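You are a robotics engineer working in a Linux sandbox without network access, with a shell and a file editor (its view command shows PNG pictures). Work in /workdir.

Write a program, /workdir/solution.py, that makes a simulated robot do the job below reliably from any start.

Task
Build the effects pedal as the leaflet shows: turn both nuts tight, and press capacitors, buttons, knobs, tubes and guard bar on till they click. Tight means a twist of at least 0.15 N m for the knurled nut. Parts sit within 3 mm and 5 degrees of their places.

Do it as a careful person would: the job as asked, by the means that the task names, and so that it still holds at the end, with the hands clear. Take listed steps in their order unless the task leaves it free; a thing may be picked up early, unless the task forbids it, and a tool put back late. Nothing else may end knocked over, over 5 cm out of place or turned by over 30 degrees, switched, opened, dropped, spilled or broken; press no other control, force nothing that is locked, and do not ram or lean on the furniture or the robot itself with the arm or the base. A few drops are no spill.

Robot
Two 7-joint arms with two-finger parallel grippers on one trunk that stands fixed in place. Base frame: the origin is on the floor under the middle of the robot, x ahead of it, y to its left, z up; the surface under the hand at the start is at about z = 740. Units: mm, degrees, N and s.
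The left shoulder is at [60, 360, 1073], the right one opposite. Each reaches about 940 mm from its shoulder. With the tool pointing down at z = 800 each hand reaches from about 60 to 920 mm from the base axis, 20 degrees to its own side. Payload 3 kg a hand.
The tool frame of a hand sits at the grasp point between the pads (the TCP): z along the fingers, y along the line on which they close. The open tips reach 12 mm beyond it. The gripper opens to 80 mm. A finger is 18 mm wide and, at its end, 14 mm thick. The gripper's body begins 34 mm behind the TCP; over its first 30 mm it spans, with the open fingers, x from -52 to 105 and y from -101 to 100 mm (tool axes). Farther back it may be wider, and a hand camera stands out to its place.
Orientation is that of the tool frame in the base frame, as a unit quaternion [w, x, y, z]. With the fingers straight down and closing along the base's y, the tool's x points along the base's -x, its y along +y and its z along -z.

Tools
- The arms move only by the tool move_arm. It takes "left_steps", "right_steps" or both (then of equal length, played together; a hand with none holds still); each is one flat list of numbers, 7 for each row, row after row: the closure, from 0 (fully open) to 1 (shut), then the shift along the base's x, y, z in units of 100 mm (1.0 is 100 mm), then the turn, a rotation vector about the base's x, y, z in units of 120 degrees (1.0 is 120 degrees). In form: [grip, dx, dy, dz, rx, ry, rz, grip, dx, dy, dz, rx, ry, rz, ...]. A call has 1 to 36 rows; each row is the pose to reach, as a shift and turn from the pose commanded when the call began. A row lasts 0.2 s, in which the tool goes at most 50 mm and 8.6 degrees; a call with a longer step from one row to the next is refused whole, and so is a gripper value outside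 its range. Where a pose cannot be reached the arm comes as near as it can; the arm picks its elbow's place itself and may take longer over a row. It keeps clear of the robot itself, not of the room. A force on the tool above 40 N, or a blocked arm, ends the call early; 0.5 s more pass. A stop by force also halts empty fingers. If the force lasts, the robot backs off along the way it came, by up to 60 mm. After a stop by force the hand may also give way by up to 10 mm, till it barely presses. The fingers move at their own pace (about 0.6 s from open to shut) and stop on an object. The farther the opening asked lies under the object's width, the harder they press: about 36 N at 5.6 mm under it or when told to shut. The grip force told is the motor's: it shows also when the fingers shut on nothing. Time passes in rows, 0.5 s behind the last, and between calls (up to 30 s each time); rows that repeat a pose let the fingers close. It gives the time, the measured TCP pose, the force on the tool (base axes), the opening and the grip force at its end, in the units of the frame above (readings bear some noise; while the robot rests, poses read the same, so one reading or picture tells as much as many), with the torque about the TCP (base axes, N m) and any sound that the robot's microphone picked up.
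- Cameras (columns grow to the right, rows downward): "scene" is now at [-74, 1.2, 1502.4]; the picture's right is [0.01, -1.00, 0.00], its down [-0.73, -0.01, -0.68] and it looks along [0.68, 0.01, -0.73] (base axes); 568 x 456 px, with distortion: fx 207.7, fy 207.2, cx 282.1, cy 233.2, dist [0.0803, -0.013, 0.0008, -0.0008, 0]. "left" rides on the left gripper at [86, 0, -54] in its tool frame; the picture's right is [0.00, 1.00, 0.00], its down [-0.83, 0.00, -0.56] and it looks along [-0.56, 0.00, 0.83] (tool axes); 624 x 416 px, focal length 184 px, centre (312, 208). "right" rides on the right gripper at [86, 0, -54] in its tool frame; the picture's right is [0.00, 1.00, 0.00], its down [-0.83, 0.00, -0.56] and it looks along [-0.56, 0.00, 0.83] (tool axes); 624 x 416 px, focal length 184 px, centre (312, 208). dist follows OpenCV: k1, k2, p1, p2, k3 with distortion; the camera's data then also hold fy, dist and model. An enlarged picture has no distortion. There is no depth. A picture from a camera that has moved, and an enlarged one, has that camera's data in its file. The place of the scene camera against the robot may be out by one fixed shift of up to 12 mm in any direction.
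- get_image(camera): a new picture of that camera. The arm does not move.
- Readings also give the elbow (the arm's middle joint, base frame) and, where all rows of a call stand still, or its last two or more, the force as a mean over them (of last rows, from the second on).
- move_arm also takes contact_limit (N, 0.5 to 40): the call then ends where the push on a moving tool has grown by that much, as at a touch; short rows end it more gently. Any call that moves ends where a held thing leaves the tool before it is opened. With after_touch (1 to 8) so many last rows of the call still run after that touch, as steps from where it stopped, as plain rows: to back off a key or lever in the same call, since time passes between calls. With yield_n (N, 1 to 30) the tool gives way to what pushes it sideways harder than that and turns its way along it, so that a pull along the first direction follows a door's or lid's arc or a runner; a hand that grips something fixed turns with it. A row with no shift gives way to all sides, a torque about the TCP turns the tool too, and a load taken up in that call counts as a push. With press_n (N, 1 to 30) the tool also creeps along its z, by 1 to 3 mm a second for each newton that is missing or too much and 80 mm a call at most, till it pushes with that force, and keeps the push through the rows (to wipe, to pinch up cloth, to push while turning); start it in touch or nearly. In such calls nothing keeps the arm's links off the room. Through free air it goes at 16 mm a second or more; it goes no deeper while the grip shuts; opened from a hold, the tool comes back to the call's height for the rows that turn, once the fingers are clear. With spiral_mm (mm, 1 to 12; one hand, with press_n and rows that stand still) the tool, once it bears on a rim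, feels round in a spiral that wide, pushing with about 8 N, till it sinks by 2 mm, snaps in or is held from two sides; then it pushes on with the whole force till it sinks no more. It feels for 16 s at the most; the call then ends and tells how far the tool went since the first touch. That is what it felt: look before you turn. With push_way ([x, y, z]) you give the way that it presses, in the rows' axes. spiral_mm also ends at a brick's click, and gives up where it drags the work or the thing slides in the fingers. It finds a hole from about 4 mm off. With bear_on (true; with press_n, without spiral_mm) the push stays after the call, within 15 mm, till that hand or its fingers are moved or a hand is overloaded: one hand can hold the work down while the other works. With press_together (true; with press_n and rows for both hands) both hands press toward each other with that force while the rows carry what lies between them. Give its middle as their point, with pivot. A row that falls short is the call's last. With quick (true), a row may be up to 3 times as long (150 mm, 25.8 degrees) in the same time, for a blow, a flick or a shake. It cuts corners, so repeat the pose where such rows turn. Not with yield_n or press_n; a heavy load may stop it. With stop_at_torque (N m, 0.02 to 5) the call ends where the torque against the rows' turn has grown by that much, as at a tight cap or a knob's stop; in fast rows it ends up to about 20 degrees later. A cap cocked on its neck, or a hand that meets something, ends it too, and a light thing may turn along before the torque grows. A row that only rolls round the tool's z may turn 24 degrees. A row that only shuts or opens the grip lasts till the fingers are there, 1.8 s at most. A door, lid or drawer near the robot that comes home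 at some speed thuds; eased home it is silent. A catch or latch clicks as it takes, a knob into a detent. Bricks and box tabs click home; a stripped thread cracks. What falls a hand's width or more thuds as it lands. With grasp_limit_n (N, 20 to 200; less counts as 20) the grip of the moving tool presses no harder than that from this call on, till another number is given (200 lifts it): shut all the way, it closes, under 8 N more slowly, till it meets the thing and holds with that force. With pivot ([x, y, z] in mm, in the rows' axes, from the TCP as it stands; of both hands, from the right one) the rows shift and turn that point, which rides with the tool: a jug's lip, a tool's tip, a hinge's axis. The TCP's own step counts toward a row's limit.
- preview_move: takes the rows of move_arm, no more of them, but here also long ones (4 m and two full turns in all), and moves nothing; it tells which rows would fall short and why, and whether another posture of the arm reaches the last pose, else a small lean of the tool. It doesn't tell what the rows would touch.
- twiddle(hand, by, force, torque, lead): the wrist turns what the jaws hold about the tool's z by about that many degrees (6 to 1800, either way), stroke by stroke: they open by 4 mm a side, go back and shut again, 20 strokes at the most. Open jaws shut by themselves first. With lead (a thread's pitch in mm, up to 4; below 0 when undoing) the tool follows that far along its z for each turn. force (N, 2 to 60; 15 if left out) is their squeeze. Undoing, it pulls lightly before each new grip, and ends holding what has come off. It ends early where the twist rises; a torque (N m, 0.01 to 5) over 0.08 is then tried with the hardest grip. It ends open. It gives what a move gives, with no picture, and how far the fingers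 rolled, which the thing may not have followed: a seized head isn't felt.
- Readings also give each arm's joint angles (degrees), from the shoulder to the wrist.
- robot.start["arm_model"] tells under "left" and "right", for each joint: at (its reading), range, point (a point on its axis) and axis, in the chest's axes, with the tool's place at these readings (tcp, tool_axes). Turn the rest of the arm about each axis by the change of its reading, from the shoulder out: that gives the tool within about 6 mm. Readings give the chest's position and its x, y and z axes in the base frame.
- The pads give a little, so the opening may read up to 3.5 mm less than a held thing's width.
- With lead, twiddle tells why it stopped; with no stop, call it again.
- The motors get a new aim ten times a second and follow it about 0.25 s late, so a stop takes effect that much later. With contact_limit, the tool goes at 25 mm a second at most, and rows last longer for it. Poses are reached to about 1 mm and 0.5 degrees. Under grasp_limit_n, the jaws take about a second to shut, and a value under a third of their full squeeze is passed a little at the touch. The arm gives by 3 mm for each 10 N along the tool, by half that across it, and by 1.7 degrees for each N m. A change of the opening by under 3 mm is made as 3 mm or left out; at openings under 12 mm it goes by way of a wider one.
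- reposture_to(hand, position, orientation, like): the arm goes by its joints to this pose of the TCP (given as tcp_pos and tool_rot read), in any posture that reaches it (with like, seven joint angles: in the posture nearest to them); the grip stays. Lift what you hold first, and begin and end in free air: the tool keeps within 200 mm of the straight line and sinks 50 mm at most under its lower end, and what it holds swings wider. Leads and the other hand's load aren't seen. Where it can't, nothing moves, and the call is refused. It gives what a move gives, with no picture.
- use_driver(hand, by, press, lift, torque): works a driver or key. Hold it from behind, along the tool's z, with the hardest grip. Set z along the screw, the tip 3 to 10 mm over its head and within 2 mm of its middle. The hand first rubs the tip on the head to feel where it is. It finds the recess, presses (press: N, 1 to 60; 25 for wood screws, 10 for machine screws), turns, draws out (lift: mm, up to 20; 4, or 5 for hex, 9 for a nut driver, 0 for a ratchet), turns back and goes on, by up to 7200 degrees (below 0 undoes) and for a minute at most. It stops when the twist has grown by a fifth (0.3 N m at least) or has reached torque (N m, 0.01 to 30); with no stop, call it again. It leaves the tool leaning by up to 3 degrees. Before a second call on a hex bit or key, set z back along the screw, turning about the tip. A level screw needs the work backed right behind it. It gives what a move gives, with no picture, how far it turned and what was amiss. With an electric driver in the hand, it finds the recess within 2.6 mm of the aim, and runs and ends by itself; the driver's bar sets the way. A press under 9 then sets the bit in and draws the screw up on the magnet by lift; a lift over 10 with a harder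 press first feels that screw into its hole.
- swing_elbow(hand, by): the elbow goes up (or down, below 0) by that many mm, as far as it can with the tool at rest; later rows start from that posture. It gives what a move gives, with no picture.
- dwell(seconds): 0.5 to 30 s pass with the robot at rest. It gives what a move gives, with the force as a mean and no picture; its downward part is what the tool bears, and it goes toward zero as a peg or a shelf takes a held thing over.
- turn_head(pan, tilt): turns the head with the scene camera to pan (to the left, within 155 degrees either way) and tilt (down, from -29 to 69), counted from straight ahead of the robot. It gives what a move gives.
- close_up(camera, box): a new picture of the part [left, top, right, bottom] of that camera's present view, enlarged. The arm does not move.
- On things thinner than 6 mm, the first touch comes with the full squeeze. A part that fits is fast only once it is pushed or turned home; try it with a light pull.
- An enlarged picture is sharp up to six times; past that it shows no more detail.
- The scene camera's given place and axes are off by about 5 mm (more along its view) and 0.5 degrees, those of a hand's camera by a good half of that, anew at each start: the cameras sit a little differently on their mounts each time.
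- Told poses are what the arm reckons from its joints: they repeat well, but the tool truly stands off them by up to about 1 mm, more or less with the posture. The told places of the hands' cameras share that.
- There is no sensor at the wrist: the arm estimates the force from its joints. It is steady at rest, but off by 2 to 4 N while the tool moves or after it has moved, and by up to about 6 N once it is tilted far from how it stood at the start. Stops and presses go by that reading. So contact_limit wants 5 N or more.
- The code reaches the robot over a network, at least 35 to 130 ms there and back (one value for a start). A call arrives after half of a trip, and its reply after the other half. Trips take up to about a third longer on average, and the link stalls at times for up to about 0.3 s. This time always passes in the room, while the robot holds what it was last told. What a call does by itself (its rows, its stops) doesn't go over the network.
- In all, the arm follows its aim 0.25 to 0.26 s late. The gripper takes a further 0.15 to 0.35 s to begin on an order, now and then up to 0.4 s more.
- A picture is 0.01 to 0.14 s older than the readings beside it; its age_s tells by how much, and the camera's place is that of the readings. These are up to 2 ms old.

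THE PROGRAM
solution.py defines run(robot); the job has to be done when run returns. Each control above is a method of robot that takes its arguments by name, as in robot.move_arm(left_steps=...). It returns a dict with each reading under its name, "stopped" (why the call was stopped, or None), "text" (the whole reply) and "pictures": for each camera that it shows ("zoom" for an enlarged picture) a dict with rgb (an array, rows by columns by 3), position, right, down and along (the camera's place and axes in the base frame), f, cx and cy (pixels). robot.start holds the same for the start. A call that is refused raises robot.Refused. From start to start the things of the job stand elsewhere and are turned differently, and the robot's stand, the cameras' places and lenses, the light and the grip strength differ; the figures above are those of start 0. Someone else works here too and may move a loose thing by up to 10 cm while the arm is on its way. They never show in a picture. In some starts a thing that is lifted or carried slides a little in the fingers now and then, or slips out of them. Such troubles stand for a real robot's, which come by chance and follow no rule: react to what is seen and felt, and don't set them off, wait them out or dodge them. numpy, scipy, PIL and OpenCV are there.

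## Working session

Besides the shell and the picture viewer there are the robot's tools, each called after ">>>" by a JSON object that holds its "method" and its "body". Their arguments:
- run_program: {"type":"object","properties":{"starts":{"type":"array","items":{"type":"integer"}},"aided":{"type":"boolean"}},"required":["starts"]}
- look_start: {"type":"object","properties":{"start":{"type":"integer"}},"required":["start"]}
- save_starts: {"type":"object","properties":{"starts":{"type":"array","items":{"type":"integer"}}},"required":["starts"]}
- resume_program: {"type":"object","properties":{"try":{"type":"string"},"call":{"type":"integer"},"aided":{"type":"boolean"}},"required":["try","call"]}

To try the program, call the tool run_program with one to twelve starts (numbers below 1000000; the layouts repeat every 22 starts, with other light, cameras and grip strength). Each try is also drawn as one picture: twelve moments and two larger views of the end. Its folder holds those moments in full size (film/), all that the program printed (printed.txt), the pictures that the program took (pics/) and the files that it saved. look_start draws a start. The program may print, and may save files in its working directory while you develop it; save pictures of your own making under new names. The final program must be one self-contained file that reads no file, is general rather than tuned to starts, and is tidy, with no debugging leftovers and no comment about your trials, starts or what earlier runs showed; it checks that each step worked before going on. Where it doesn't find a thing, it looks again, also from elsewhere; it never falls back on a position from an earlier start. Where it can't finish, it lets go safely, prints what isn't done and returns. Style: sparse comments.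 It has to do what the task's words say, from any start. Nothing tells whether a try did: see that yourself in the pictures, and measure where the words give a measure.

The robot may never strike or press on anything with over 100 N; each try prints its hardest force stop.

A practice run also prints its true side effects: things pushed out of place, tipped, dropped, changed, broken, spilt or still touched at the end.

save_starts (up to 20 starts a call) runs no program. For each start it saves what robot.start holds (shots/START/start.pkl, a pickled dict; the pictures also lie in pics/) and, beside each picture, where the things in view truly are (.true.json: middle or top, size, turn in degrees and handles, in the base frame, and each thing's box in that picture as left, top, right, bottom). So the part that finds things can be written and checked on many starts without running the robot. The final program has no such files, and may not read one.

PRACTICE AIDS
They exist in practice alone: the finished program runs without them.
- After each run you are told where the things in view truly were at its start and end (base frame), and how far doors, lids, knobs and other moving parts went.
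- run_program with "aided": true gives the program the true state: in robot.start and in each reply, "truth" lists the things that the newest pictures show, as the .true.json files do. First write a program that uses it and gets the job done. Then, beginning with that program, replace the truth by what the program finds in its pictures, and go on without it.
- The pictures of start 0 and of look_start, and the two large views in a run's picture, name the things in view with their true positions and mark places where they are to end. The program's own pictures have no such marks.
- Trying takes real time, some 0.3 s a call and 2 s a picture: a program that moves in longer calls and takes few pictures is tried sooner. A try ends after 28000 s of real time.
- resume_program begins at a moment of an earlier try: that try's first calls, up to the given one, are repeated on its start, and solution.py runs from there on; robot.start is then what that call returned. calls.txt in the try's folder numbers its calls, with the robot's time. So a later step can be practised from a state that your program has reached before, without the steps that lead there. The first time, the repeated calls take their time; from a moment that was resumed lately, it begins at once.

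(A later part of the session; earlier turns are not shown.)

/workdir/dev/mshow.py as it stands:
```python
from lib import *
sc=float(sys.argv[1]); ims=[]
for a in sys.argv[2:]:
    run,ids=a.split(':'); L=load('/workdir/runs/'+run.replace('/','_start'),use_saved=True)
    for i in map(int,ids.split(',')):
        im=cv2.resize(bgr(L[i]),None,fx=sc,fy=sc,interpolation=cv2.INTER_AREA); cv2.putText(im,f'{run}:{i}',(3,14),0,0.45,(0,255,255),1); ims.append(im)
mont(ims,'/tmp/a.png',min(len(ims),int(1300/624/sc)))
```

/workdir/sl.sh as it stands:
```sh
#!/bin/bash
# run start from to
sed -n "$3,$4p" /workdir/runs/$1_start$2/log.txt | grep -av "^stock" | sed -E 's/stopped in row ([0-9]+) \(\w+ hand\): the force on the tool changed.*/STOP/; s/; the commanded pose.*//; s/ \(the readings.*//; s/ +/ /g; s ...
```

```bash
cd /workdir; ./sl.sh 029 52 290 396 200 | grep -av "^ \." | head -120; for s in 5 10 36 40 44 45 46 47 48 50 51 52; do echo == $s; grep -a -B1 "nut stroke HARD" runs/029_start$s/log.txt | grep -a "HARD" | sed -E 's/ +/ /g; s/, /,/g' | cut -c1-200; done
```

```text
nut stroke [22.7,21.9] [ 0. -0.4 1. ] 
nut stroke [22.7,21.9] [0. 0.1 1.3] 
nut stroke [22.7,21.9] [ 0.2 -0.2 0.8] 
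nut stroke [23.0,21.9] [-0.1 -0.9 1.2] 
nut stroke [22.4,21.6] [-0.1 0.4 1.3] 
nut stroke [22.7,22.7,23.0,21.6,23.0] [0. 1.6 1.8] ('YAW',[-116.0,-90.0])
F [-0.3 -0.6 1.4]
nut stroke HARD [21.3,21.3,21.3,21.6,21.9,22.4] [-0.7 -0.3 0.7] ('YAW',[-130.0,-90.0])
pedal [77] 0.79 0.91 [-0.8 0.1 -0.2 -0. 0. -0.3] z -0.08
member nut 0.88 1.0 [ 0.2 -0.1 1. 0.6 0.1 -0. ]
DONE nut TRUE d [ 0.9 0.1 -0.2] tilt 0 yaw -130.0 t 587.3
see nut [78] 0.67 [ 431.5 -191.6 754.4] [ 0.9 -0.2 0.2 0.6 0.1 -0. ] tilt 0.26 TRUE d [-0.5 -0.4 -0.4] tilt 0 yaw 155.0
marks 1.0 [0. 0. 1.]
PLAN nut [ 431.5 -191.6 754.4] ('right',2.4,34) t 590.2
see nut [79] 0.65 [ 431.1 -191.4 754.6] [-0.4 0.2 0.2 0.5 -0.2 -0. ] tilt 0.33 TRUE d [-0.1 -0.6 -0.6] tilt 0 yaw 155.0
pick nut right short -0.19 [ 0.4 -0.3 0.2 0.2 0.2 -0. ]
TROUBLE the nut slipped out of the right hand
pedal [80] 0.76 1.0 [ 0.3 -0.1 -0.1 0. -0. -0. ] z -0.17
see nut [89] 0.56 [428.9 -74.8 754.5] [ 1.5 0.4 0.1 -0.6 0.2 0. ] tilt 0.31 TRUE d [ 0.1 -0.2 -0.5] tilt 180 yaw -13.0
marks 1.0 [-0. -0. 1.]
PLAN nut [428.9 -74.8 754.5] ('left',2.0,34) t 636.8
see nut [90] 0.61 [429. -75.6 754.7] [ 0.1 -0.8 0.2 -0.9 0.4 0. ] tilt 0.73 TRUE d [-0. 0.6 -0.7] tilt 180 yaw -13.0
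pick nut left short -0.56 [-0. -0.4 0.6 0. 0.2 0. ]
pedal [91] 0.71 0.9 [ 0.3 -0.5 0.3 0. -0. 0.2] z 0.1
load 92 nut 0.69 0.71 [-1.1 0.1 0.2 -0.1 0.6 0. ] TRUE d [-1. 1.5 -0.1] tilt 179 yaw 1.0
load 93 nut 0.71 0.71 [-0.1 0. 0. -0.1 0.2 0. ] TRUE d [-0.8 1.6 -0.6] tilt 180 yaw 2.0
pedal [91,94] 0.72 1.49 [-0. -0. 0.2 0.1 -0. -0. ] z 0.25
member base 0.67 1.48 [-0.1 0.5 0. 0. 0. -0. ]
== 5
nut stroke HARD [22.3,21.8,21.4,21.4,21.4,21.6,22.1] [ 0.9 -0.7 1.2] ('YAW',[159.0,-91.0])
nut stroke HARD [21.4,21.4,21.4,21.6,22.0] [ 0.1 -0.2 1.6] ('YAW',[-48.0,-91.0])
== 10
nut stroke HARD [21.8,21.8,21.8,21.8,22.3] [ 0.7 -0.2 0.8] ('YAW',[141.0,-90.0])
nut stroke HARD [22.6,22.6,22.6,22.6,22.6,22.3,21.8,21.2,21.2,21.5,21.5,22.0] [ 0.5 -0.7 1.5] ('YAW',[10.0,-91.0])
== 36
nut stroke HARD [21.6,21.6,21.6,22.0] [-0.2 -0.2 0.7] ('YAW',[-56.0,-90.0])
nut stroke HARD [22.3,22.0,21.2,21.2,21.6,21.6,22.0] [-0.4 0.3 1.9] ('YAW',[37.0,-91.0])
== 40
nut stroke HARD [21.4,21.2,21.4,21.4,21.6,22.1] [-0.2 -1. 2.4] ('YAW',[-98.0,-90.0])
nut stroke HARD [22.8,22.8,22.8,22.4,21.8,21.4,21.2,21.4,21.4,22.1] [ 0.1 -0.6 0.4] ('YAW',[-22.0,-91.0])
== 44
nut stroke HARD [21.5,21.1,21.5,21.5,21.5,21.5,22.2] [-0.4 -0.4 0.8] ('YAW',[-12.0,-91.0])
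nut stroke HARD [22.6,22.6,22.6,22.6,22.2,21.8,21.5,21.5,21.5,21.5,21.8,22.2] [-0.2 0.2 1.7] ('YAW',[107.0,-91.0])
== 45
nut stroke HARD [22.1,21.8,21.4,21.4,21.4,21.4,21.4,22.1] [-0.4 1. 1.3] ('YAW',[171.0,-91.0])
nut stroke HARD [22.1,21.4,21.4,21.4,21.4,21.4,21.4,22.1] [ 0.6 -0.8 0.9] ('YAW',[-161.0,-90.0])
== 46
nut stroke HARD [22.8,22.8,22.5,22.1,21.4,21.4,21.4,21.4,21.4,22.1] [-0.1 0.7 1.6] ('YAW',[-118.0,-91.0])
nut stroke HARD [22.5,22.1,21.4,21.4,21.4,21.4,21.6,22.3] [-0.4 -0.2 1.9] ('YAW',[38.0,-91.0])
== 47
nut stroke HARD [22.7,23.0,22.7,22.4,21.9,21.6,21.3,21.3,21.6,21.9,22.4] [-0.1 0.1 0.7] ('YAW',[-82.0,-91.0])
nut stroke HARD [21.6,21.6,21.6,22.1] [ 0. -0.1 2.1] ('YAW',[146.0,-90.0])
== 48
nut stroke HARD [21.6,21.4,21.4,21.5,21.8,22.2] [-0.2 -0.5 2. ] ('YAW',[-6.0,-90.0])
nut stroke HARD [21.5,21.4,21.4,21.5,22.0] [-0.5 -0.2 2. ] ('YAW',[6.0,-90.0])
== 50
nut stroke HARD [22.8,22.4,21.9,21.4,21.2,21.4,21.4,21.9,22.4] [ 0. -0.7 0.5] ('YAW',[53.0,-90.0])
nut stroke HARD [22.1,21.4,21.2,21.4,21.4,21.9,22.4] [-0.3 0.3 0.2] ('YAW',[45.0,-90.0])
== 51
nut stroke HARD [21.8,21.4,21.4,21.4,21.4,21.8,22.2] [-0.3 -0.2 1.2] ('YAW',[38.0,-90.0])
nut stroke HARD [22.2,21.8,21.4,21.4,21.4,21.4,22.2] [ 0.1 -0.5 1.1] ('YAW',[112.0,-90.0])
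== 52
nut stroke HARD [21.3,21.3,21.3,21.6,21.9,22.4] [-0.7 -0.3 0.7] ('YAW',[-130.0,-90.0])
```

```bash
cd /workdir; cat src/50_plans.py
```

```text
# ---------------------------------------------------------------- grasps and plans

HOVER = 42
AWKWARD = 14


class Grasp:
    """The tool's pose in a part's frame, the part's width between the pads, and which way is up in that frame.
    Tipped is how the tool leans when it lets go, if the part is to topple then."""

    def __init__(self, hold, width, cost, gaps=(10, 5), up=Z):
        self.hold, self.width, self.cost, self.gaps, self.up = hold, width, cost, gaps, up
        self.tipped, self.in_holes = None, False
        self.least = width - 4.5

    def way_out(self, tool):
        return -tool.axis if self.in_holes else rise(tool)


class Seat:
    """A part's place on its host. The part first meets the host at entry above that place, and is past every rim at play.
    It finds its way in from up to catch aside. The camera takes it for farther off in the hand than it is, by bias."""

    def __init__(self, kind, host, place, entry, play, catch=1.2, bias=0.7):
        self.kind, self.host, self.place = kind, host, Pose(place)
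        self.entry, self.play, self.catch, self.bias = entry, play, catch, bias
        self.snaps = kind not in (BOARD, TRANSFORMER, COVER, NUT)
        self.thing, self.done, self.tries = None, False, 0


def leaflet_steps():
    steps = [(BOARD, BASE, [(26, 0, 18.4)], 9, 1.6, 1.2, 0),
             (TRANSFORMER, BASE, [(-34, 0, 23.5)], 7, 2.7, 1.2, 0),
             (CAPACITOR, BOARD, [(14, 53 * s, 12) for s in SIDES], 5, 2.9, 0.6, 1.1),
             (COVER, BASE, [(0, 0, 6.3)], 62, 2.7, 1.2, 0),
             (NUT, BASE, [(*at, 52.8) for at in SWITCHES], 20, 8.5),
             (BUTTON, BASE, [(*at, 68.5) for at in SWITCHES], 7, 4),
             (CREAM_KNOB, BOARD, [(-19, 44, 40)], 11, 4.5),
             (YELLOW_KNOB, BOARD, [(-19, 0, 40)], 11, 4.5),
             (TEAL_KNOB, BOARD, [(-19, -44, 40)], 11, 4.5),
             (TUBE, BOARD, [(14, 24 * s, 42) for s in SIDES], 15, 5.2),
             (BAR, COVER, [(40, 0, 78)], 8, 5.2, 1.6, 0.5)]
    return [Seat(kind, host, place, *fit) for kind, host, places, *fit in steps for place in places]


def pad_reach(R, direction):
    """How far the pads stand out from the TCP in a direction."""
    P = finger_points(0)
    return float(((P[P[:, 2] > -8] * vec(1, 0, 1)) @ R.T @ direction).max())


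def from_above(point, width, yaw, lean, cost, gaps=(10, 5)):
    """A grasp from a part's top whose lowest pad corner is level with the point."""
    R = turn(Z, yaw) @ turn(Y, lean) @ DOWN
    return Grasp(Pose(vec(*point) + pad_reach(R, -Z) * Z, R), width, cost + abs(lean) / 10, gaps)


def from_side(kind, R, cost, offset=(0, 0, 0)):
    """A grasp of a round part that lies with its x down. One that is askew may turn the part square."""
    along, length, diameter = abs(R[2, 1]), 2 * kind.half + 3 * (kind is TUBE), 2 * kind.radius
    across = np.sqrt(1 - min(along, 1) ** 2)
    width = (diameter + 2 * PAD * along) / across if kind is TUBE and along < 0.9 else length * along + diameter * across
    grasp = Grasp(Pose(vec(*offset) + (kind.radius - 1.6 - pad_reach(R, X)) * X, R), width, cost, up=-X)
    if min(along, across) > 0.1:
        grasp.least = min(length, diameter) - 4.5
    return grasp


def by_rods(places, leans):
    """Grasps of the bar as it lies with its x down, at places given as y, z and yaw."""
    return [Grasp(Pose(vec(depth - pad_reach(R, X), y, z), R), 8, abs(lean) / 8 + (7 - depth) / 2, (16, 8), -X)
            for y, z, yaw in places for lean in leans for depth in (7, 4.5, 2.6)
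            for R in [turn(X, yaw) @ SIDEWAYS @ turn(Y, lean)]]


def through_holes(yaw, lean):
    """The cover, by the web between the holes for the tubes."""
    R = turn(Z, yaw) @ turn(Y, lean) @ DOWN
    grasp = Grasp(Pose(vec(40, 0, 40.5) - 6 * R[:, 2], R), 30, abs(lean) / 4, [4])
    grasp.in_holes = True
    return grasp


SIDEWAYS = np.array([-Z, Y, X]).T


def over_bar(lean, cost):
    R = turn(Y, lean) @ downward(90)
    grasp = Grasp(Pose(19 * Z - 3 * R[:, 2], R), 8, cost, [14])
    grasp.tipped = turn(X, 30 if R[0, 2] > 0 else -30)
    return grasp


@cache
def taking_grasps(kind):
    """For the top of a part that the other hand holds out."""
    if kind is BAR:
        return seating_grasps(kind)[:3]
    return [from_above((0, 0, 1), 2 * kind.radius, 0, lean, 0) for lean in ([0] if kind is NUT else [0, 10, 20])]


@cache
def giving_grasps(kind):
    """For the lower half of a lying part."""
    if kind is BAR:
        return by_rods([(58 * s, -8, 0) for s in SIDES], (0, -12, 12))
    return [from_side(kind, R, lean / 8, (0, 0, -1 - pad_reach(R, Z)))
            for lean in (0, 12) for R in [SIDEWAYS @ turn(Y, -lean)]]


@cache
def seating_grasps(kind):
    leans = (0, -10, 10, -20, 20, -30, 30)
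    if kind is BOARD:
        return [from_above((14, 0, 8.5), 70, yaw, lean, 0) for yaw in (0, 180) for lean in leans]
    if kind is COVER:
        return [through_holes(180, lean) for lean in (0, -8, 8, -16, 16)]
    if kind is TRANSFORMER:
        return [from_above((0, 0, z), width, yaw, lean, z / 4) for width, yaw in ((30, 90), (40, 0))
                for z in (0, 3, 5) for lean in leans]
    if kind is BAR:
        return [over_bar(lean, abs(lean) / 10) for lean in leans]
    feet = {CAPACITOR: (7.5, 11), NUT: (1.6, 3), BUTTON: (2.5, 5), TUBE: [28]}.get(kind, (3, 6))
    return [from_above((0, 0, foot - kind.half), 2 * kind.radius, 0, lean, (foot - feet[0]) / 3)
            for foot in feet for lean in ([0] if kind is NUT else leans)]


@cache
def pressing_grasps(kind):
    """The shut fingertips on a part's top."""
    top = kind.points[:, 2].max() + 1.5
    return [from_above((0, 0, top), 0, 90, lean, 0, [0]) for lean in (0, -10, 10, -20, 20, -30, 30)]


@cache
def fetching_grasps(kind):
    """Every grasp that serves to carry a part elsewhere."""
    leans, offsets = (0, -12, 12, -24, 24, -34, 34, -44, 44), (0, -5, 5)
    if kind is TRANSFORMER:
        return [from_above(x * heading(yaw) + z * Z, width, yaw, lean, (z + 6 + abs(x)) / 3)
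                for width, yaw in ((30, 90), (40, 0)) for z in (-6, 0, 4) for lean in leans for x in offsets]
    if kind is COVER:
        return seating_grasps(kind) + [through_holes(0, lean) for lean in (0, -8, 8)]
    if kind is BAR:
        places = [(58 * s, -8, yaw) for s in SIDES for yaw in (0, 180)] + list(grid((0, -32, 32), [19], (90, 270)))
        return [over_bar(lean, 6 - abs(lean) / 10) for lean in (-42, -30, -18, 18, 30, 42)] + by_rods(places, leans)
    if not kind.round:
        return seating_grasps(kind)
    upright = [from_above((x, 0, foot - kind.half), 2 * kind.radius, 0, lean, (foot + abs(x)) / 3)
               for foot in (1.6, kind.half) for lean in leans for x in offsets]
    if kind is TUBE:
        sides = [(0, 0, offsets + (-12, 12)), (90, 3, [0])]
        sides += [(s * a, 2 + a / 15, (0, -7, 7)) for a in (15, 30, 45) for s in SIDES]
    else:
        sides = [(0, 0, offsets), (90, 1, offsets)] + [(a, 6 - abs(wrap(a - 45, 90)) / 10, [0]) for a in range(0, 180, 15) if a % 90]
    return upright + [from_side(kind, R, cost + abs(lean) / 10 + abs(x) / 3 + high / 2,
                                vec(-high, 0, x + 1.5) if kind is TUBE else turn(X, yaw) @ vec(-high, 0, x))
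                      for side, cost, xs in sides for yaw in (side, side + 180) for lean in leans
                      for x in xs for high in (0, 2.5) for R in [turn(X, yaw) @ SIDEWAYS @ turn(Y, lean)]]


@cache
def righting_grasps(kind):
    """For a part that stands on a wrong face. Taken well aslant, it can be toppled onto the next one."""
    if kind is TRANSFORMER:
        faces = [(turn(axis, a), yaw + b, height, width, 12) for axis, yaw, height, width in ((Y, 0, 15, 40), (X, 90, 20, 30))
                 for a in (-90, 90) for b in (0, 180)]
    else:
        faces = [(turn(X, 180), 0, kind.half, 2 * kind.radius, kind.radius)]
    grasps = []
    for up, yaw, height, width, thickness in faces:
        for lean in (44, 0, 20, -20):
            aside = max(0, 12 - thickness) * (lean > 40)
            grasp = from_above(aside * heading(yaw) + (max(-height, height - 22) + 1.6) * Z, width, yaw, lean, 8 * (lean < 40))
            grasp.hold, grasp.up = Pose(R=up.T) @ grasp.hold, up[2]
            grasp.tipped = turn(Y, -27) if lean > 40 else None
            grasps.append(grasp)
    return grasps


def upset(thing):
    z = thing.pose.axis[2]
    return z < -0.6 if thing.kind.round else thing.kind is TRANSFORMER and z < 0.6


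def alike(kind, pose):
    """The poses that a part of this kind can't be told from."""
    if kind.round and abs(pose.axis[2]) < 0.95:
        pose = Pose(pose.p, pose.R @ turn(Z, bearing(-pose.R[2])))
    step = 15 if kind.round else 180 if kind in (TRANSFORMER, BAR) else 360
    return [pose @ Pose(R=turn(Z, yaw)) for yaw in range(0, 360, step)]


def rise(tool):
    """The steepest way up between the pads."""
    return unit(Z - tool.R[:, 1] * tool.R[2, 1])


def room(bench, tool, opening, ignore=(), own=None):
    """By how much the hand is clearer of everything than it has to be, in mm."""
    fingers, body = tool @ finger_points(round(opening)), tool @ BODY
    return min(4 * (bench.over_floor(fingers).min() - 0.8), bench.clearance(fingers, (own, *ignore)).min() - 1.2,
               bench.over_floor(body).min() - 4, bench.clearance(body, ignore).min() - 4)


def finger_room(bench, tool):
    """The same for fingers that open or shut there."""
    return min(room(bench, tool, opening) for opening in (0, 27, 54, 80))


def access(bench, tool, grasp, gaps, ignore=(), own=None):
    """The cost and the opening of coming down to a grasp."""
    best = np.inf, None
    for k, gap in enumerate(gaps):
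        least = room(bench, tool, grasp.width + gap, ignore, own)
        for height, extra in ((0, 0), (8, gap), (20, gap), (HOVER, gap)):
            if least > 0:
                least = min(least, room(bench, tool.shifted(height * grasp.way_out(tool)), grasp.width + extra, ignore, own))
        if least > 0:
            best = min(best, (k + 3 * ramp(least, 3, 0), grasp.width + gap))
    return best


class Reach:
    """A way for an arm to have a part in a grasp."""

    def __init__(self, cost, arm, grasp, pose, opening=None):
        self.cost, self.arm, self.grasp, self.pose, self.opening = cost, arm, grasp, pose, opening
        self.tool = pose @ grasp.hold


def best_reach(bench, choices, poses, gaps=None, ignore=(), own=None):
    """The cheapest reach among (arm, grasp, further cost) choices and the part's poses, or None."""
    options = [Reach(cost + arm.strain(pose @ grasp.hold), arm, grasp, pose)
               for arm, grasp, cost in choices for pose in poses if pose.R[2] @ grasp.hold.axis < -0.6]
    best = None
    for option in sorted(options, key=lambda o: o.cost):
        if option.cost >= (best.cost if best else np.inf):
            break
        cost, option.opening = access(bench, option.tool, option.grasp, gaps or option.grasp.gaps, ignore, own)
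        option.cost += cost + option.arm.dread(option.tool)
        if own and np.isfinite(cost):
            eye = option.tool.shifted(HOVER * rise(option.tool)) @ EYE
            option.cost += 6 * bench.screened(option.pose @ own.kind.points, eye, [own])
        if option.cost < (best.cost if best else np.inf):
            best = option
    return best


class Planner:
    """Finds ways from where a part lies to one of some open seats."""

    def __init__(self, bench, arms, thing, seats):
        self.bench, self.arms, self.thing, self.seats = bench, arms, thing, seats
        self.kind, self.known = thing.kind, {}

    def seating(self, arm, grasp):
        if (arm, grasp) not in self.known:
            poses = [pose for seat in self.seats for pose in alike(self.kind, seat)]
            ignore = [self.thing] + self.bench.of(BOARD) * (self.kind is COVER)
            self.known[arm, grasp] = best_reach(self.bench, [(arm, grasp, grasp.cost)], poses, [4.4], ignore)
        return self.known[arm, grasp]

    def taking(self, arm):
        """The best grasp in which to take the part from the other hand, and its cost.
        Where none gets it to a seat, it can still be stood on the mat and picked anew."""
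        detour = np.inf if self.kind in (TUBE, BAR) else AWKWARD
        return min(((grasp, reach.cost if (reach := self.seating(arm, grasp)) else detour + grasp.cost)
                    for grasp in taking_grasps(self.kind)), key=lambda option: option[1])

    def lying(self, pose):
        return (self.kind.round or self.kind is BAR) and abs(pose.axis[2]) < 0.6

    def pick(self, pose):
        """The pick from which the part gets to a seat without being put down."""
        if self.kind is TRANSFORMER and pose.axis[2] < 0:
            pose = flipped(pose)
        if self.lying(pose):
            choices = [(giver, grasp, grasp.cost + self.taking(taker)[1])
                       for giver, taker in (self.arms, self.arms[::-1]) for grasp in giving_grasps(self.kind)]
        else:
            choices = [(arm, grasp, seating.cost) for arm in self.arms for grasp in seating_grasps(self.kind)
                       if (seating := self.seating(arm, grasp))]
        return best_reach(self.bench, choices, alike(self.kind, pose), own=self.thing)


def fetching(bench, arms, thing):
    grasps = (righting_grasps if upset(thing) else fetching_grasps)(thing.kind)
    choices = [(arm, grasp, grasp.cost) for arm in arms for grasp in grasps]
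    return best_reach(bench, choices, alike(thing.kind, thing.pose), own=thing)


def free_spots(bench, thing):
    """Points on bare mat with room for the thing, those that both arms reach well first."""
    bare = cv2.distanceTransform(np.pad(bench.bare, 1).astype(np.uint8), cv2.DIST_L2, 3)[1:-1, 1:-1] * CELL
    P, bare = bench.cells[::10, ::10].reshape(-1, 3), bare[::10, ::10].ravel()
    radius = thing.kind.size * (0.5 if thing.kind.big else 1)
    spare = np.minimum(bare - 0.6 * radius, bench.clearance(P + 8 * Z, [thing], 120) - radius)
    cost = np.hypot(0.7 * (P[:, 0] - 540), P[:, 1]) / 50 + 5 * ramp(spare, 35, 5)
    spots = []
    for k in np.argsort(cost):
        if spare[k] > 5 and all(norm(P[k] - p) > 40 for p in spots):
            spots.append(P[k])
    return spots


def putting(bench, arm, grasp, thing, onward=None):
    """Where the arm can put down a part that it has in a grasp; best where onward(pose) finds a cheap next pick."""
    kind, found, topples = thing.kind, [], grasp.tipped is not None
    held = grasp.tipped @ DOWN @ grasp.hold.R.T if topples else swing(grasp.up, Z)
    flat, height = resting(kind, held)
    lift = 1.5 - (np.vstack([kind.points, grasp.hold @ finger_points(round(grasp.width) + 8)]) @ held[2]).min()
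    for k, spot in enumerate(free_spots(bench, thing)[:25]):
        for yaw in range(0, 360, 45):
            rest = Pose(spot + height * Z, turn(Z, yaw) @ flat)
            there = Pose(spot + lift * Z, turn(Z, yaw) @ held) if topples else rest
            if bench.clearance(rest @ kind.points, [thing]).min() > 4:
                reach = best_reach(bench, [(arm, grasp, k / 3)], [there], [4 if grasp.in_holes else 6], [thing])
                following = reach and (onward(rest) if onward else reach)
                if following:
                    reach.cost += following.cost
                    found.append(reach)
        if len(found) > 5:
            break
    return min(found, key=lambda reach: reach.cost, default=None)
```

```bash
cd /workdir/dev; python mshow.py 0.8 029/52:78,79,89,90; cat ../src/65_watch.py
```

```text
# ---------------------------------------------------------------- keeping track

# Places for the hands to look from: ahead of the pedal, to its side, above it, and their yaw.
STATIONS = ((-65, 170, 310, 0), (90, 230, 260, 0), (-150, 60, 290, -20), (20, 330, 280, -50))


class Watcher(Mover):
    """Keeps the picture of the bench up to date."""

    def __init__(self, robot):
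        super().__init__(robot)
        self.seats = leaflet_steps()
        self.base = None

    @property
    def pedal(self):
        return [self.base] + [seat.thing for seat in self.seats if seat.thing]

    @property
    def outline(self):
        return np.concatenate([thing.points for thing in self.pedal])

    def member(self, kind):
        return next(thing for thing in self.pedal if thing.kind is kind)

    def place(self, seat):
        return self.member(seat.host).pose @ seat.place

    def pedal_model(self, shown=None):
        """The whole pedal in the frame of its base; with the edges of just one part, if that is given."""
        members = [(thing, self.base.pose.inv @ thing.pose) for thing in self.pedal]
        return Model([Placed(solid, pose) for thing, pose in members for solid in thing.kind.opaque],
                     lambda eye: [moved(np.concatenate(thing.kind.edges(pose.inv @ eye)), pose)
                                  for thing, pose in members if shown in (None, thing)])

    def move_pedal(self, pose):
        for thing in self.pedal[1:]:
            thing.pose = pose @ (self.base.pose.inv @ thing.pose)
        self.base.pose = pose

    def look_at_pedal(self, arm):
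        picture = arm.look(self.outline, 4)
        if arm.load:
            picture.blinds.append((arm.pose @ arm.in_hand, arm.load.kind.solids))
        return picture

    def sight_pedal(self, pictures, radius=6):
        """Takes the pedal's place from pictures; tells whether they show it."""
        model, step, swivel = self.pedal_model(), 2 if radius < 20 else 4, min(radius, 42)
        pose = Pose((*self.base.pose.p[:2], self.bench.level), turn(Z, bearing(self.base.pose.R[:, 0])))
        poses = [pose.nudged(vec(0, 0, 0, 0, 0, yaw)) for yaw in np.arange(-swivel, swivel + 1, 1.5 * step)]
        starts = [pose, sweep(model, poses, pictures, level_shifts(radius, step), step)[0]]
        fit = max((Fit(model, start, pictures, (4, 4, 0.3, 0.1, 0.1, 3), (1.5 * step, 2, 1.2, 0.8, 0.6)) for start in starts),
                  key=lambda f: f.quality)
        log('pedal', [p.id for p in pictures], fit.quality, fit.seen, self.base.pose.gap(fit.pose), 'z', fit.pose.p[2] - self.bench.level)  #DEV
        if fit.quality > 0.4:
            self.move_pedal(fit.pose)
        return fit.quality > 0.4 or radius < 18 and self.sight_pedal(pictures, 18)

    def relocate_pedal(self):
        for sides, radius in ((None, 18), (None, 130), ([90, 270], 130)):
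            if self.sight_pedal([self.view(self.outline, 200 + radius, radius, sides, self.pedal)], radius):
                return
        raise Trouble("the pedal is nowhere to be seen")

    def sight_member(self, thing, pictures, spread):
        """Where one part of the pedal shows, given the place of the rest."""
        model, relative = self.pedal_model(thing), self.base.pose.inv @ thing.pose
        own = Model([Placed(solid, relative.inv) for solid in model.opaque],
                    lambda eye: [moved(e, relative.inv) for e in model.edges(relative @ eye)], chrome=thing.kind.chrome)
        fit = Fit(own, thing.pose, pictures, spread, (2.5, 1.5, 0.9, 0.6) if spread[2] > 1 else (1.2, 0.8, 0.6))
        log('member', thing.kind.name, fit.quality, fit.seen, thing.pose.gap(fit.pose))  #DEV
        return fit

    def sight_load(self, arm):
        """Takes the load's place between the pads from a picture; it may have slid down or swung."""
        kind, tool = arm.load.kind, arm.pose
        if kind is BAR and abs(arm.in_hand.R[0, 1]) > 0.9 and abs(arm.in_hand.R[2, 2]) > 0.6:
            return self.sight_collar(arm)
        model, expected = kind.untoned if kind.size < 75 else kind, tool @ arm.in_hand
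        picture = arm.look(expected @ kind.points, 8)

        def fitted(pose, swivel):
            spread = (3, 3, 3, 4, 4, 4) if kind.big else (1, 0.4, 1, 0.3, swivel, 0.3)
            spread = (1, 0.1, 1, 3, 2, 0.3) if kind is BAR else spread
            return Fit(model, tool.inv @ pose, [picture], spread, (2, 1.2, 0.8, 0.5), held=True)

        fit = fitted(expected, 0.5)
        log('load', picture.id, kind.name, fit.quality, fit.seen, arm.in_hand.gap(aligned(kind, fit.pose, arm.in_hand)), true_of(kind.name, (tool @ fit.pose).p))  #DEV
        if fit.quality < 0.75:
            turns, pivot = [turn(tool.R[:, 1], a) for a in (0, -6, 6, -12, 12, -20, 20, -30, 30)], tool.p
            if kind is BAR:
                turns += [turn(np.cross(expected.R[:, 0], tool.R[:, 1]), a) for a in range(-39, 40, 3)]
                pivot = expected @ (arm.in_hand.inv.p * vec(0, 1, 1))
            swung = [Pose(pivot, R) @ Pose(-pivot) @ expected for R in turns]
            slides = grid(np.arange(0, 10, 1.2), (-1.5, 0, 1.5)) @ vec(-rise(tool), np.cross(rise(tool), tool.R[:, 1]))
            starts = sweep(model, swung, [picture], slides, 1.6)[:len(swung) // 3]
            slid = max((fitted(pose, 2) for pose in starts), key=lambda f: f.quality)
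            if slid.quality > max(fit.quality + 0.2, 0.55 if kind is BAR else 0.7):
                fit = slid
                log('SLID', fit.quality, fit.seen, arm.in_hand.gap(aligned(kind, fit.pose, arm.in_hand)), true_of(kind.name, (tool @ fit.pose).p))  #DEV
        if fit.quality > 0.55:
            arm.in_hand = aligned(kind, fit.pose, arm.in_hand)

    def sight_collar(self, arm):
        """The bar hangs end-on to the camera; the collar of its near leg shows how far it has rolled and slid."""
        pose = arm.pose @ arm.in_hand
        eye = pose.inv @ (arm.pose @ EYE)
        centre, ring = vec(0, 58 * np.sign(eye[1]), -29), rim(1, 0, ANY, n=48)[:, 0]
        ring = ring[~hidden(centre + 4.9 * ring, eye, BAR.solids[:3], 0)]
        shifts = grid(np.arange(-10, 10.1, 0.25), np.arange(-6, 6.1, 0.25), [0])
        picture = arm.look(pose @ centre, 25)

        def grey(r):
            uv = picture.project(pose @ (centre + shifts[:, None] + r * ring))
            return picture.sample(uv, picture.greyness)[..., 0].mean(1) / 100

        merit = (grey(4.4) + grey(5.1)) / 2 - (2 * grey(3.2) + grey(6.3)) / 3
        across, along, _ = shifts[merit.argmax()]
        log('collar', picture.id, merit.max(), across, along, true_of('guard bar', pose @ (-9 * Z)))  #DEV
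        if merit.max() > 0.33:
            arm.in_hand = arm.in_hand @ Pose((0, along, 19), turn(Y, -np.degrees(across / 48))) @ Pose(-19 * Z)

    def set_camera(self, arm):
        """Learns how the camera sits on the hand from where it shows the open pads."""
        picture = arm.look(arm.pose @ grid((-9, 9), (-55, 55), (-7, 12)), 4)
        picture.blinds, model, steps = (), pad_model(arm.width), np.arange(-8, 8.1, 1.25)
        start = sweep(model, [picture.tool], [picture], grid(steps, steps, steps), 1.25)[0]
        fit = Fit(model, start, [picture], (4, 4, 4, 0.2, 0.2, 0.2), (1.5, 1, 0.6, 0.5))
        log('pads', arm.name, fit.quality, picture.tool.gap(fit.pose))  #DEV
        if fit.quality > 0.75:
            arm.mount.pose = fit.pose.inv @ picture.camera
        return fit.quality > 0.75

    def level_camera(self, arm):
        """Turns the camera about the pads till the base lies level; gives the base's pose."""
        tools = [Pose(self.base.pose.p + vec(-back, arm.side * aside, 200) - R @ EYE, R)
                 for back, aside, lean, yaw in grid((55, 90, 130), (0, 50), (0, -15), (0, -25, -50))
                 for R in [turn(Z, yaw * arm.side) @ turn(Y, lean) @ DOWN]]
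        tools.sort(key=lambda tool: arm.strain(tool) + angle(tool @ EYE - self.base.pose.p, Z) / 10)
        for tool in tools[:9:4]:
            self.go(arm, tool)
            if self.set_camera(arm):
                break
        picture = arm.look(self.base.points, 18)
        start = locate(BASE, self.base.pose.p, [picture], self.bench, 20).pose
        fit = Fit(BASE, start, [picture], (5, 5, 5, 1.5, 1.5, 2), (4, 3, 2, 1.2, 0.8, 0.6))
        if fit.quality < 0.4:
            raise Lost("the base is not where it seemed to be")
        tool = picture.tool.p
        level = Pose(tool, swing(fit.pose.axis, Z)) @ Pose(-tool)
        arm.mount.pose = picture.tool.inv @ level @ picture.camera
        log('level', arm.name, fit.quality, (level @ fit.pose).p, rotvec(level.R))  #DEV
        return level @ fit.pose

    def find_base(self):
        for x, y in ((480, 200), (620, 180), (380, 260), (560, 330)):
            found = []
            for arm in self.arms:
                self.travel(arm, Pose((x, arm.side * y, self.bench.level + 330), downward(0)))
            for arm in self.arms:
                picture = arm.look(grid((x - 110, x + 360), (-220, 220), [self.bench.level]))
                if not arm.mount.cast.any():
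                    arm.mount.cast = mat_tint(picture, self.bench.cells[::6, ::6].reshape(-1, 3))
                found += View([picture], self.bench).sightings(BASE, 4)
            log('find', [(round(t.score, 2), t.pose.p.round()) for t in found])  #DEV
            if found and best(found).score > 0.4:
                return best(found)
        raise Trouble("the pedal's base is nowhere to be seen")

    def set_up(self):
        """Finds the pedal's base, learns the cameras from it, and maps the bench around it."""
        self.base = self.find_base()
        self.bench.things = [self.base]
        poses = [self.level_camera(arm) for arm in self.arms]
        self.base.pose = poses[0].toward(poses[1], 0.5)
        self.bench = bench = Bench(self.base.pose.p.copy())
        bench.things, tiles, wide = [self.base], [], []
        for arm, pictures in self.overview(*STATIONS[0]):
            tiles.append(pictures)
            wide.append(arm.look(arm.pose @ grid([0], (-900, 900), [0])))
            arm.mount.cast = mat_tint(wide[-1], bench.middle + grid(range(-130, 131, 10), range(-250, 251, 10), [0]))
        bench.things.append(find_leaflet(bench, wide))
        find_mat(bench, [View(pictures, bench, 0) for pictures in tiles])
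        views = [View(pictures, bench) for pictures in tiles]
        wanted = {STAND: 1} | Counter(seat.kind for seat in self.seats if seat.kind is not BAR)
        take_stock(bench, views, wanted)
        bench.things += find_holders(bench, views)
        self.search(wanted, wanted, STATIONS[1:])

    def overview(self, ahead, aside, height, yaw):
        """Each arm with its pictures of its half of the bench."""
        x, y, z = middle = self.bench.middle
        for arm in self.arms:
            tool = Pose((np.clip(x + ahead, 330, 780), y + arm.side * aside, z + height), downward(yaw * arm.side))
            if np.isfinite(arm.strain(tool)):
                arm.opening = 80
                self.go(arm, tool)
                yield arm, [arm.look(middle + grid(xs, arm.side * vec(*ys), [0]))
                            for xs in ((-240, -5), (-35, 215)) for ys in ((-60, 180), (150, 400))]

    def rounds(self, stations):
        """Views of the bench from one place after another; in between, views on and around the pedal."""
        for k, station in enumerate(stations):
            yield [View(pictures, self.bench) for _, pictures in self.overview(*station)]
            for side in (180, 90, 270, 0) if k == 1 else ():
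                pictures = [self.view(self.outline, 210, 45, [side], self.pedal)]
                top = [thing for thing in self.pedal if thing.kind.deck][-1]
                yield [View(pictures, self.bench), View(pictures, self.bench, on=top)]

    def search(self, wanted, needed, stations):
        """Looks for the wanted things till those of the needed kinds are all found."""
        rounds = self.rounds(stations)
        log('stock', *[f'{t.kind.name[:5]} {t.score:.2f} {t.pose.p.round()}' for t in self.bench.things if not t.fixed])  #DEV
        while any(sum(thing.sure for thing in self.bench.of(kind)) < wanted[kind] for kind in needed):
            views = next(rounds, None)
            if views is None:
                return self.bench.mistakes.clear()
            take_stock(self.bench, views, wanted)
            log('stock', *[f'{t.kind.name[:5]} {t.score:.2f} {t.pose.p.round()}' for t in self.bench.things if not t.fixed])  #DEV

    def survey(self, needed):
        """Finds the pedal and the loose parts afresh, above all those of one kind."""
        self.relocate_pedal()
        wanted = {STAND: 1} | Counter(seat.kind for seat in self.seats)
        doubted = [Thing(BAR, bar.pose, SURE) for bar in self.bench.of(BAR) if not bar.fixed and needed is not BAR]
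        self.bench.things = [thing for thing in self.bench.things if thing.fixed] + doubted
        self.search(wanted, [needed], STATIONS)

    def landmark(self, thing):
        """What shows best where a thing is: for the bar its stand, as long as it is in there."""
        stands = self.bench.of(STAND) if thing.kind is BAR and thing.pose.axis[2] > 0.9 else []
        return next((stand for stand in stands if norm(stood(stand).p - thing.pose.p) < 12), thing)

    def blinded(self, picture, own):
        """The picture, less what other things hide."""
        picture.blinds = [*picture.blinds, *((t.pose, t.kind.opaque) for t in self.bench.things
                                             if t.kind.big and t not in own and t.kind.edges)]
        return picture

    def update(self, thing, pictures, radius=8):
        """Takes a thing's place from close pictures; tells whether they show it."""
        shown = self.landmark(thing)
        pictures = [self.blinded(picture, [thing, shown]) for picture in pictures]
        seen = refine(shown, pictures, self.bench, radius)
        log('see', thing.kind.name, [p.id for p in pictures], seen.score, seen.pose.p, shown.pose.gap(aligned(seen.kind, seen.pose, shown.pose)), 'tilt', angle(seen.pose.axis, Z), true_of(thing.kind.name, seen.pose.p))  #DEV
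        rivals = (BUTTON, CREAM_KNOB) if thing.kind is NUT and not thing.inspected else ()
        if seen.score < FAINT or any(refine(Thing(kind, seen.pose), pictures, self.bench).score > max(seen.score, 0.68)
                                     for kind in rivals):
            return False
        shown.pose = aligned(shown.kind, seen.pose, shown.pose)
        if shown is not thing:
            thing.pose = aligned(BAR, stood(shown), thing.pose)
        return True

    def inspect(self, thing):
        """Makes sure of a thing from close by: where it lies, which end is its top, and what lies next to it."""
        kind, bench = thing.kind, self.bench
        own = [thing, self.landmark(thing)]
        distance, thing.inspected = 130 + 0.9 * kind.size, False

        def telling(angles):
            return [bearing(s * thing.pose.axis) + 90 * (kind is TUBE) + a for s in SIDES for a in angles]

        def see(pictures, radius):
            if not self.update(thing, pictures, radius):
                bench.mistakes.append((kind, thing.pose.p))
                raise Lost(f"the {kind.name} is not where it was seen")
            thing.pose, clarity = right_way_round(thing, pictures)
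            log('marks', clarity, thing.pose.axis)  #DEV
            return clarity > 0.5

        lying = kind.round and kind is not NUT and abs(thing.pose.axis[2]) < 0.6
        pictures = [self.view(thing.points, distance, 14 if kind.big else 32, telling((-25, 25)) if lying else None, own)]
        clear = see(pictures, 10)
        tilted = not lies_flat(thing, bench, 8 if kind.big else 3)
        if not clear or (tilted or kind is BAR) and own[1] is thing:
            first = bearing(pictures[0].camera.p - thing.pose.p)
            sides = [first - 80, first + 80] if clear else [a for a in telling((-30, 0, 30)) if abs(wrap(a - first)) > 40]
            pictures.append(self.view(thing.points, distance, 25, sides, own))
            see(pictures, 8)
        for other in bench.things:
            if other not in own and not other.fixed and other.kind is not BAR and other.distance(thing.points).min() < 45:
                fit = Fit(other.kind, other.pose, pictures[:1], (2, 2, 0.5, 2, 2, 3), (2.5, 1.5, 1))
                if fit.quality > 0.55 and fit.seen > 0.4:
                    other.pose = fit.pose
        thing.inspected = True
```

View /tmp/a.png

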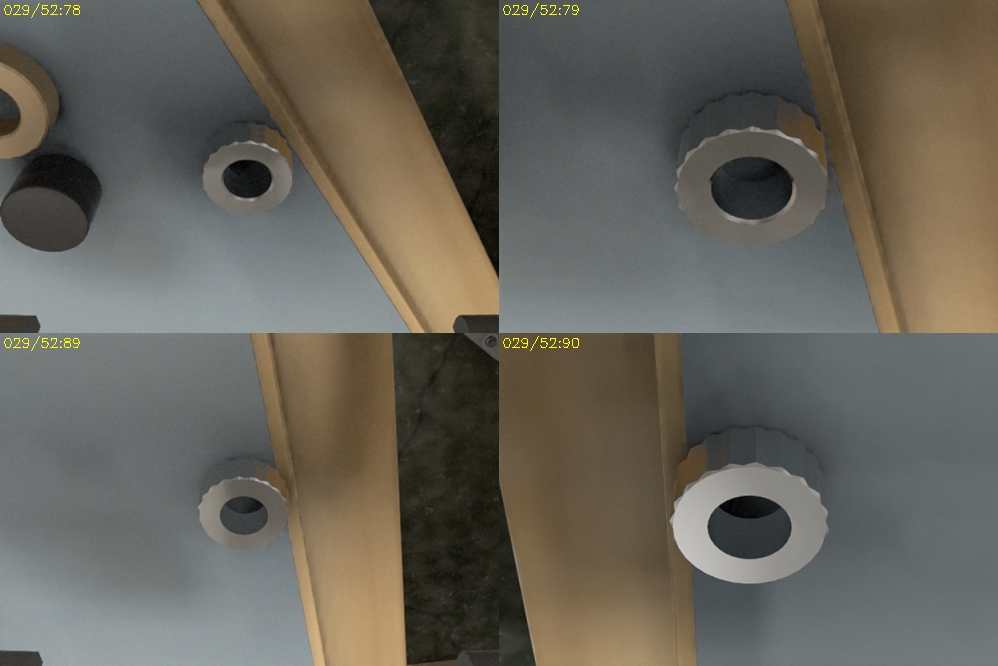

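```bash
cd /workdir; ./sl.sh 029 44 524 547 230; echo; ./sl.sh 029 44 571 597 230; echo; ./sl.sh 029 51 517 527 230; echo; ./sl.sh 029 51 552 565 230
```

```text
member base 0.76 1.5 [ 0.1 -0. 0. 0. 0. 0.1]
INJECT no press button
 .455 move r [620.3,-8.2,837.0] F [0.7,-0.8,2.2] w 21.8 j [6,41,28,100,-26,44,-26] 
 .456 move r [619.7,-6.9,834.3] F [0.3,-0.2,0.7] w 21.8 j [7,41,28,99,-26,45,-26] 
 .457 move r [619.5,-8.0,832.4] F [0.5,-0.6,0.2] w 21.8 j [7,42,28,99,-26,45,-26] 
 .458 move r [619.9,-7.2,823.9] F [1.7,-0.2,1.8] w 21.8 j [7,42,27,100,-27,43,-25] {cl} STOP
lower button [0.3 1. 0.3] False aim [0.2 0.6]
 .459 move r [619.9,-7.2,823.9] F [1.5,-0.4,0.6] w 27.0 j [7,42,27,100,-27,43,-25] 
 .460 move r [619.3,-6.9,886.2] F [1.4,0.2,-1.4] w 27.0 j [5,36,30,100,-23,49,-27] 
pedal [89] 0.69 0.98 [-0.4 -0.1 -0.1 0. 0. 0.1] z 0.17
member button 0.93 1.0 [-0.1 0.1 0.6 0.1 0.2 -0. ]
NOT DONE button TRUE d [0.8 1. 0.7] tilt 0 yaw 127.0 t 880.2
 .462 move r [550.3,-560.7,968.2] F [1.0,0.2,0.2] w 27.0 j [-30,4,8,129,0,46,-21] 
 .463 move l [618.7,-7.9,880.2] F [-0.5,1.6,0.0] w 0.0 j [-10,49,53,96,-46,58,-16] 
pedal [90] 0.66 0.75 [-0.4 -0.6 -0.2 -0. 0.1 0.1] z -0.07
 .465 move l [619.1,-8.9,853.6] F [-1.0,0.4,-0.7] w 0.0 j [-9,51,51,96,-47,56,-15] 
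 .466 move l [619.2,-8.1,850.4] F [0.1,-0.5,-0.4] w 0.0 j [-9,52,51,96,-47,56,-16] 
 .467 move l [618.7,-8.7,847.9] F [-0.6,0.8,-0.8] w 0.0 j [-8,52,51,96,-48,55,-15] 
 .468 move l [618.6,-8.9,836.8] F [-1.3,0.7,1.3] w 0.0 j [-8,53,50,96,-48,54,-14] {cl} heard: snap STOP
PRESS HOME [-0.2 -0.3 -1.4] True
 .469 move l [618.8,-9.3,898.7] F [-0.9,1.1,-2.0] w 0.0 j [-10,47,53,96,-44,59,-17] 
pedal [91] 0.65 0.8 [ 0.3 0.1 0.1 -0. -0. -0.1] z 0.01
member button 0.64 1.0 [ 0.4 -0. -0.7 -0. 0.2 -0. ]
DONE button TRUE d [0.9 1.5 0.9] tilt 0 yaw 127.0 t 895.1

INJECT no press button
 .490 move r [618.6,-111.3,836.8] F [0.5,-0.6,0.3] w 22.2 j [0,33,24,112,-22,38,-35] 
 .491 move r [619.2,-110.2,832.7] F [1.1,-0.8,0.9] w 22.2 j [0,33,24,112,-22,38,-35] 
 .492 move r [619.1,-110.4,832.2] F [1.6,-1.4,0.7] w 22.2 j [0,33,24,112,-22,37,-35] 
 .493 move r [618.5,-110.6,823.2] F [1.9,-0.2,0.9] w 22.2 j [0,34,23,112,-22,36,-34] {cl} STOP
lower button [-0.1 0.7 0.2] False aim [0.2 0.6]
 .494 move r [618.5,-110.6,823.2] F [1.9,-0.7,0.1] w 27.0 j [0,34,23,112,-22,36,-34] 
 .495 move r [618.2,-110.4,884.7] F [0.3,0.2,0.1] w 27.0 j [-1,27,26,113,-18,42,-37] 
pedal [98] 0.68 0.77 [-0.3 -0.2 -0.1 0.1 -0. 0.1] z 0.19
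member button 0.79 1.0 [-0.3 0.3 0.1 -0.1 -0. 0. ]
NOT DONE button TRUE d [-0.3 0.9 0.6] tilt 0 yaw 33.0 t 930.0
 .497 move r [617.9,-111.7,880.9] F [1.0,0.5,0.3] w 0.0 j [-1,28,26,113,-18,42,-38] 
pedal [99] 0.72 0.66 [-0.2 0.4 -0. -0. -0. -0. ] z 0.18
 .499 move r [618.4,-111.3,853.0] F [1.1,-1.2,0.1] w 0.0 j [0,31,25,113,-20,40,-37] 
 .500 move r [617.7,-111.6,851.0] F [1.3,-1.0,0.3] w 0.0 j [0,31,25,113,-20,39,-36] 
 .501 move r [617.9,-111.5,848.6] F [1.5,-1.6,0.6] w 0.0 j [0,31,25,113,-20,39,-37] 
 .502 move r [618.5,-111.8,837.3] F [2.1,-0.6,1.9] w 0.0 j [0,32,24,113,-21,38,-36] {cl} STOP
 .503 move r [618.9,-111.6,837.1] F [1.0,-1.3,7.1] w 0.0 j [0,32,24,113,-21,38,-36] 
pressed [ 1. -1.3 7.1] [ 0.4 0.2 -0.2] aim [ 0. 0. -3.] False
 .504 move r [618.7,-111.6,835.8] F [0.8,-0.5,11.2] w 0.0 j [0,33,24,113,-21,37,-36] heard: snap
pressed [ 0.8 -0.5 11.2] [ 0.2 0.2 -1.5] aim [-0.3 -0.2 -6. ] True
 .505 move r [618.8,-111.8,835.9] F [1.0,-1.2,4.4] w 0.0 j [0,33,24,113,-21,38,-36] 
PRESS HOME [ 0.8 -0.3 -2.6] True
 .506 move r [618.6,-111.7,897.3] F [0.1,-0.7,1.1] w 0.0 j [-1,26,27,113,-17,44,-39] 
pedal [100] 0.74 0.71 [ 0.1 -0.3 -0.3 0. -0. 0.1] z -0.08
member button 0.85 1.0 [-0.5 0.2 -0.3 -0.1 0.3 -0. ]
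DONE button TRUE d [-0.1 0.9 -1.1] tilt 0 yaw 33.0 t 941.9

INJECT no press button
 .439 move r [619.5,-60.1,837.5] F [0.2,-0.8,2.2] w 21.8 j [12,34,16,107,-14,40,-37] 
 .440 move r [618.8,-61.3,835.0] F [1.1,-0.1,2.0] w 21.8 j [12,34,16,107,-14,40,-37] 
 .441 move r [618.6,-59.9,832.9] F [0.8,-0.4,2.2] w 21.8 j [12,35,16,107,-14,39,-37] 
 .442 move r [619.1,-60.0,824.4] F [1.8,-0.4,3.1] w 21.8 j [12,36,16,107,-14,38,-36] {cl} STOP
lower button [0.5 1. 0. ] False aim [0.2 0.6]
 .443 move r [619.1,-60.0,824.3] F [1.3,-0.5,2.4] w 27.7 j [12,36,16,107,-14,38,-36] heard: snap
 .444 move r [619.4,-59.9,886.5] F [0.3,-0.8,-0.5] w 27.7 j [11,29,18,107,-12,44,-38] 
pedal [83] 0.66 0.78 [-0.1 0.1 -0.2 0.1 -0.1 0.1] z -0.1
member button 0.82 1.0 [0.2 0.4 0.3 0.1 0. 0. ]
DONE button TRUE d [ 0.4 -0.3 0. ] tilt 0 yaw 54.0 t 871.5

 .466 move l [619.8,43.7,834.1] F [-0.4,-1.1,0.5] w 21.8 j [14,36,16,105,-13,40,-37] 
 .467 move l [620.0,43.0,833.0] F [-1.3,-1.2,-0.4] w 21.8 j [14,36,15,105,-14,39,-37] 
 .468 move l [620.7,42.9,824.5] F [-0.6,-0.5,-0.1] w 21.8 j [14,37,15,104,-14,40,-36] {cl} STOP
lower button [ 0.9 -1.1 0.5] False aim [ 0.2 -0.6]
 .469 move l [620.8,42.7,824.3] F [-2.3,0.5,5.4] w 21.8 j [15,37,15,104,-14,40,-36] 
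pressed [-2.3 0.5 5.4] [ 0.1 -0.2 -0.2] aim [ 0. 0. -3.] False
 .470 move l [620.2,42.7,823.2] F [-5.8,3.1,12.4] w 21.8 j [15,37,15,104,-14,40,-36] heard: snap
pressed [-5.8 3.1 12.4] [-0.5 -0.2 -1.3] aim [-0.1 0.2 -6. ] True
 .471 move l [620.2,42.7,823.2] F [-1.2,0.4,3.9] w 21.8 j [15,37,15,104,-14,40,-36] 
 .472 move l [620.2,42.7,823.2] F [0.0,-0.3,1.3] w 26.9 j [15,37,15,104,-14,40,-36] 
 .473 move l [620.7,42.1,884.5] F [0.0,0.5,-0.9] w 26.9 j [13,31,17,105,-12,46,-38] 
pedal [90] 0.71 0.77 [ 0.3 -0.2 -0. 0. 0. 0.1] z 0.06
member button 0.69 1.0 [ 0.1 -0. -0.4 0. 0.1 0. ]
DONE button TRUE d [-0.2 -0.5 -2.1] tilt 0 yaw -65.0 t 909.2
```

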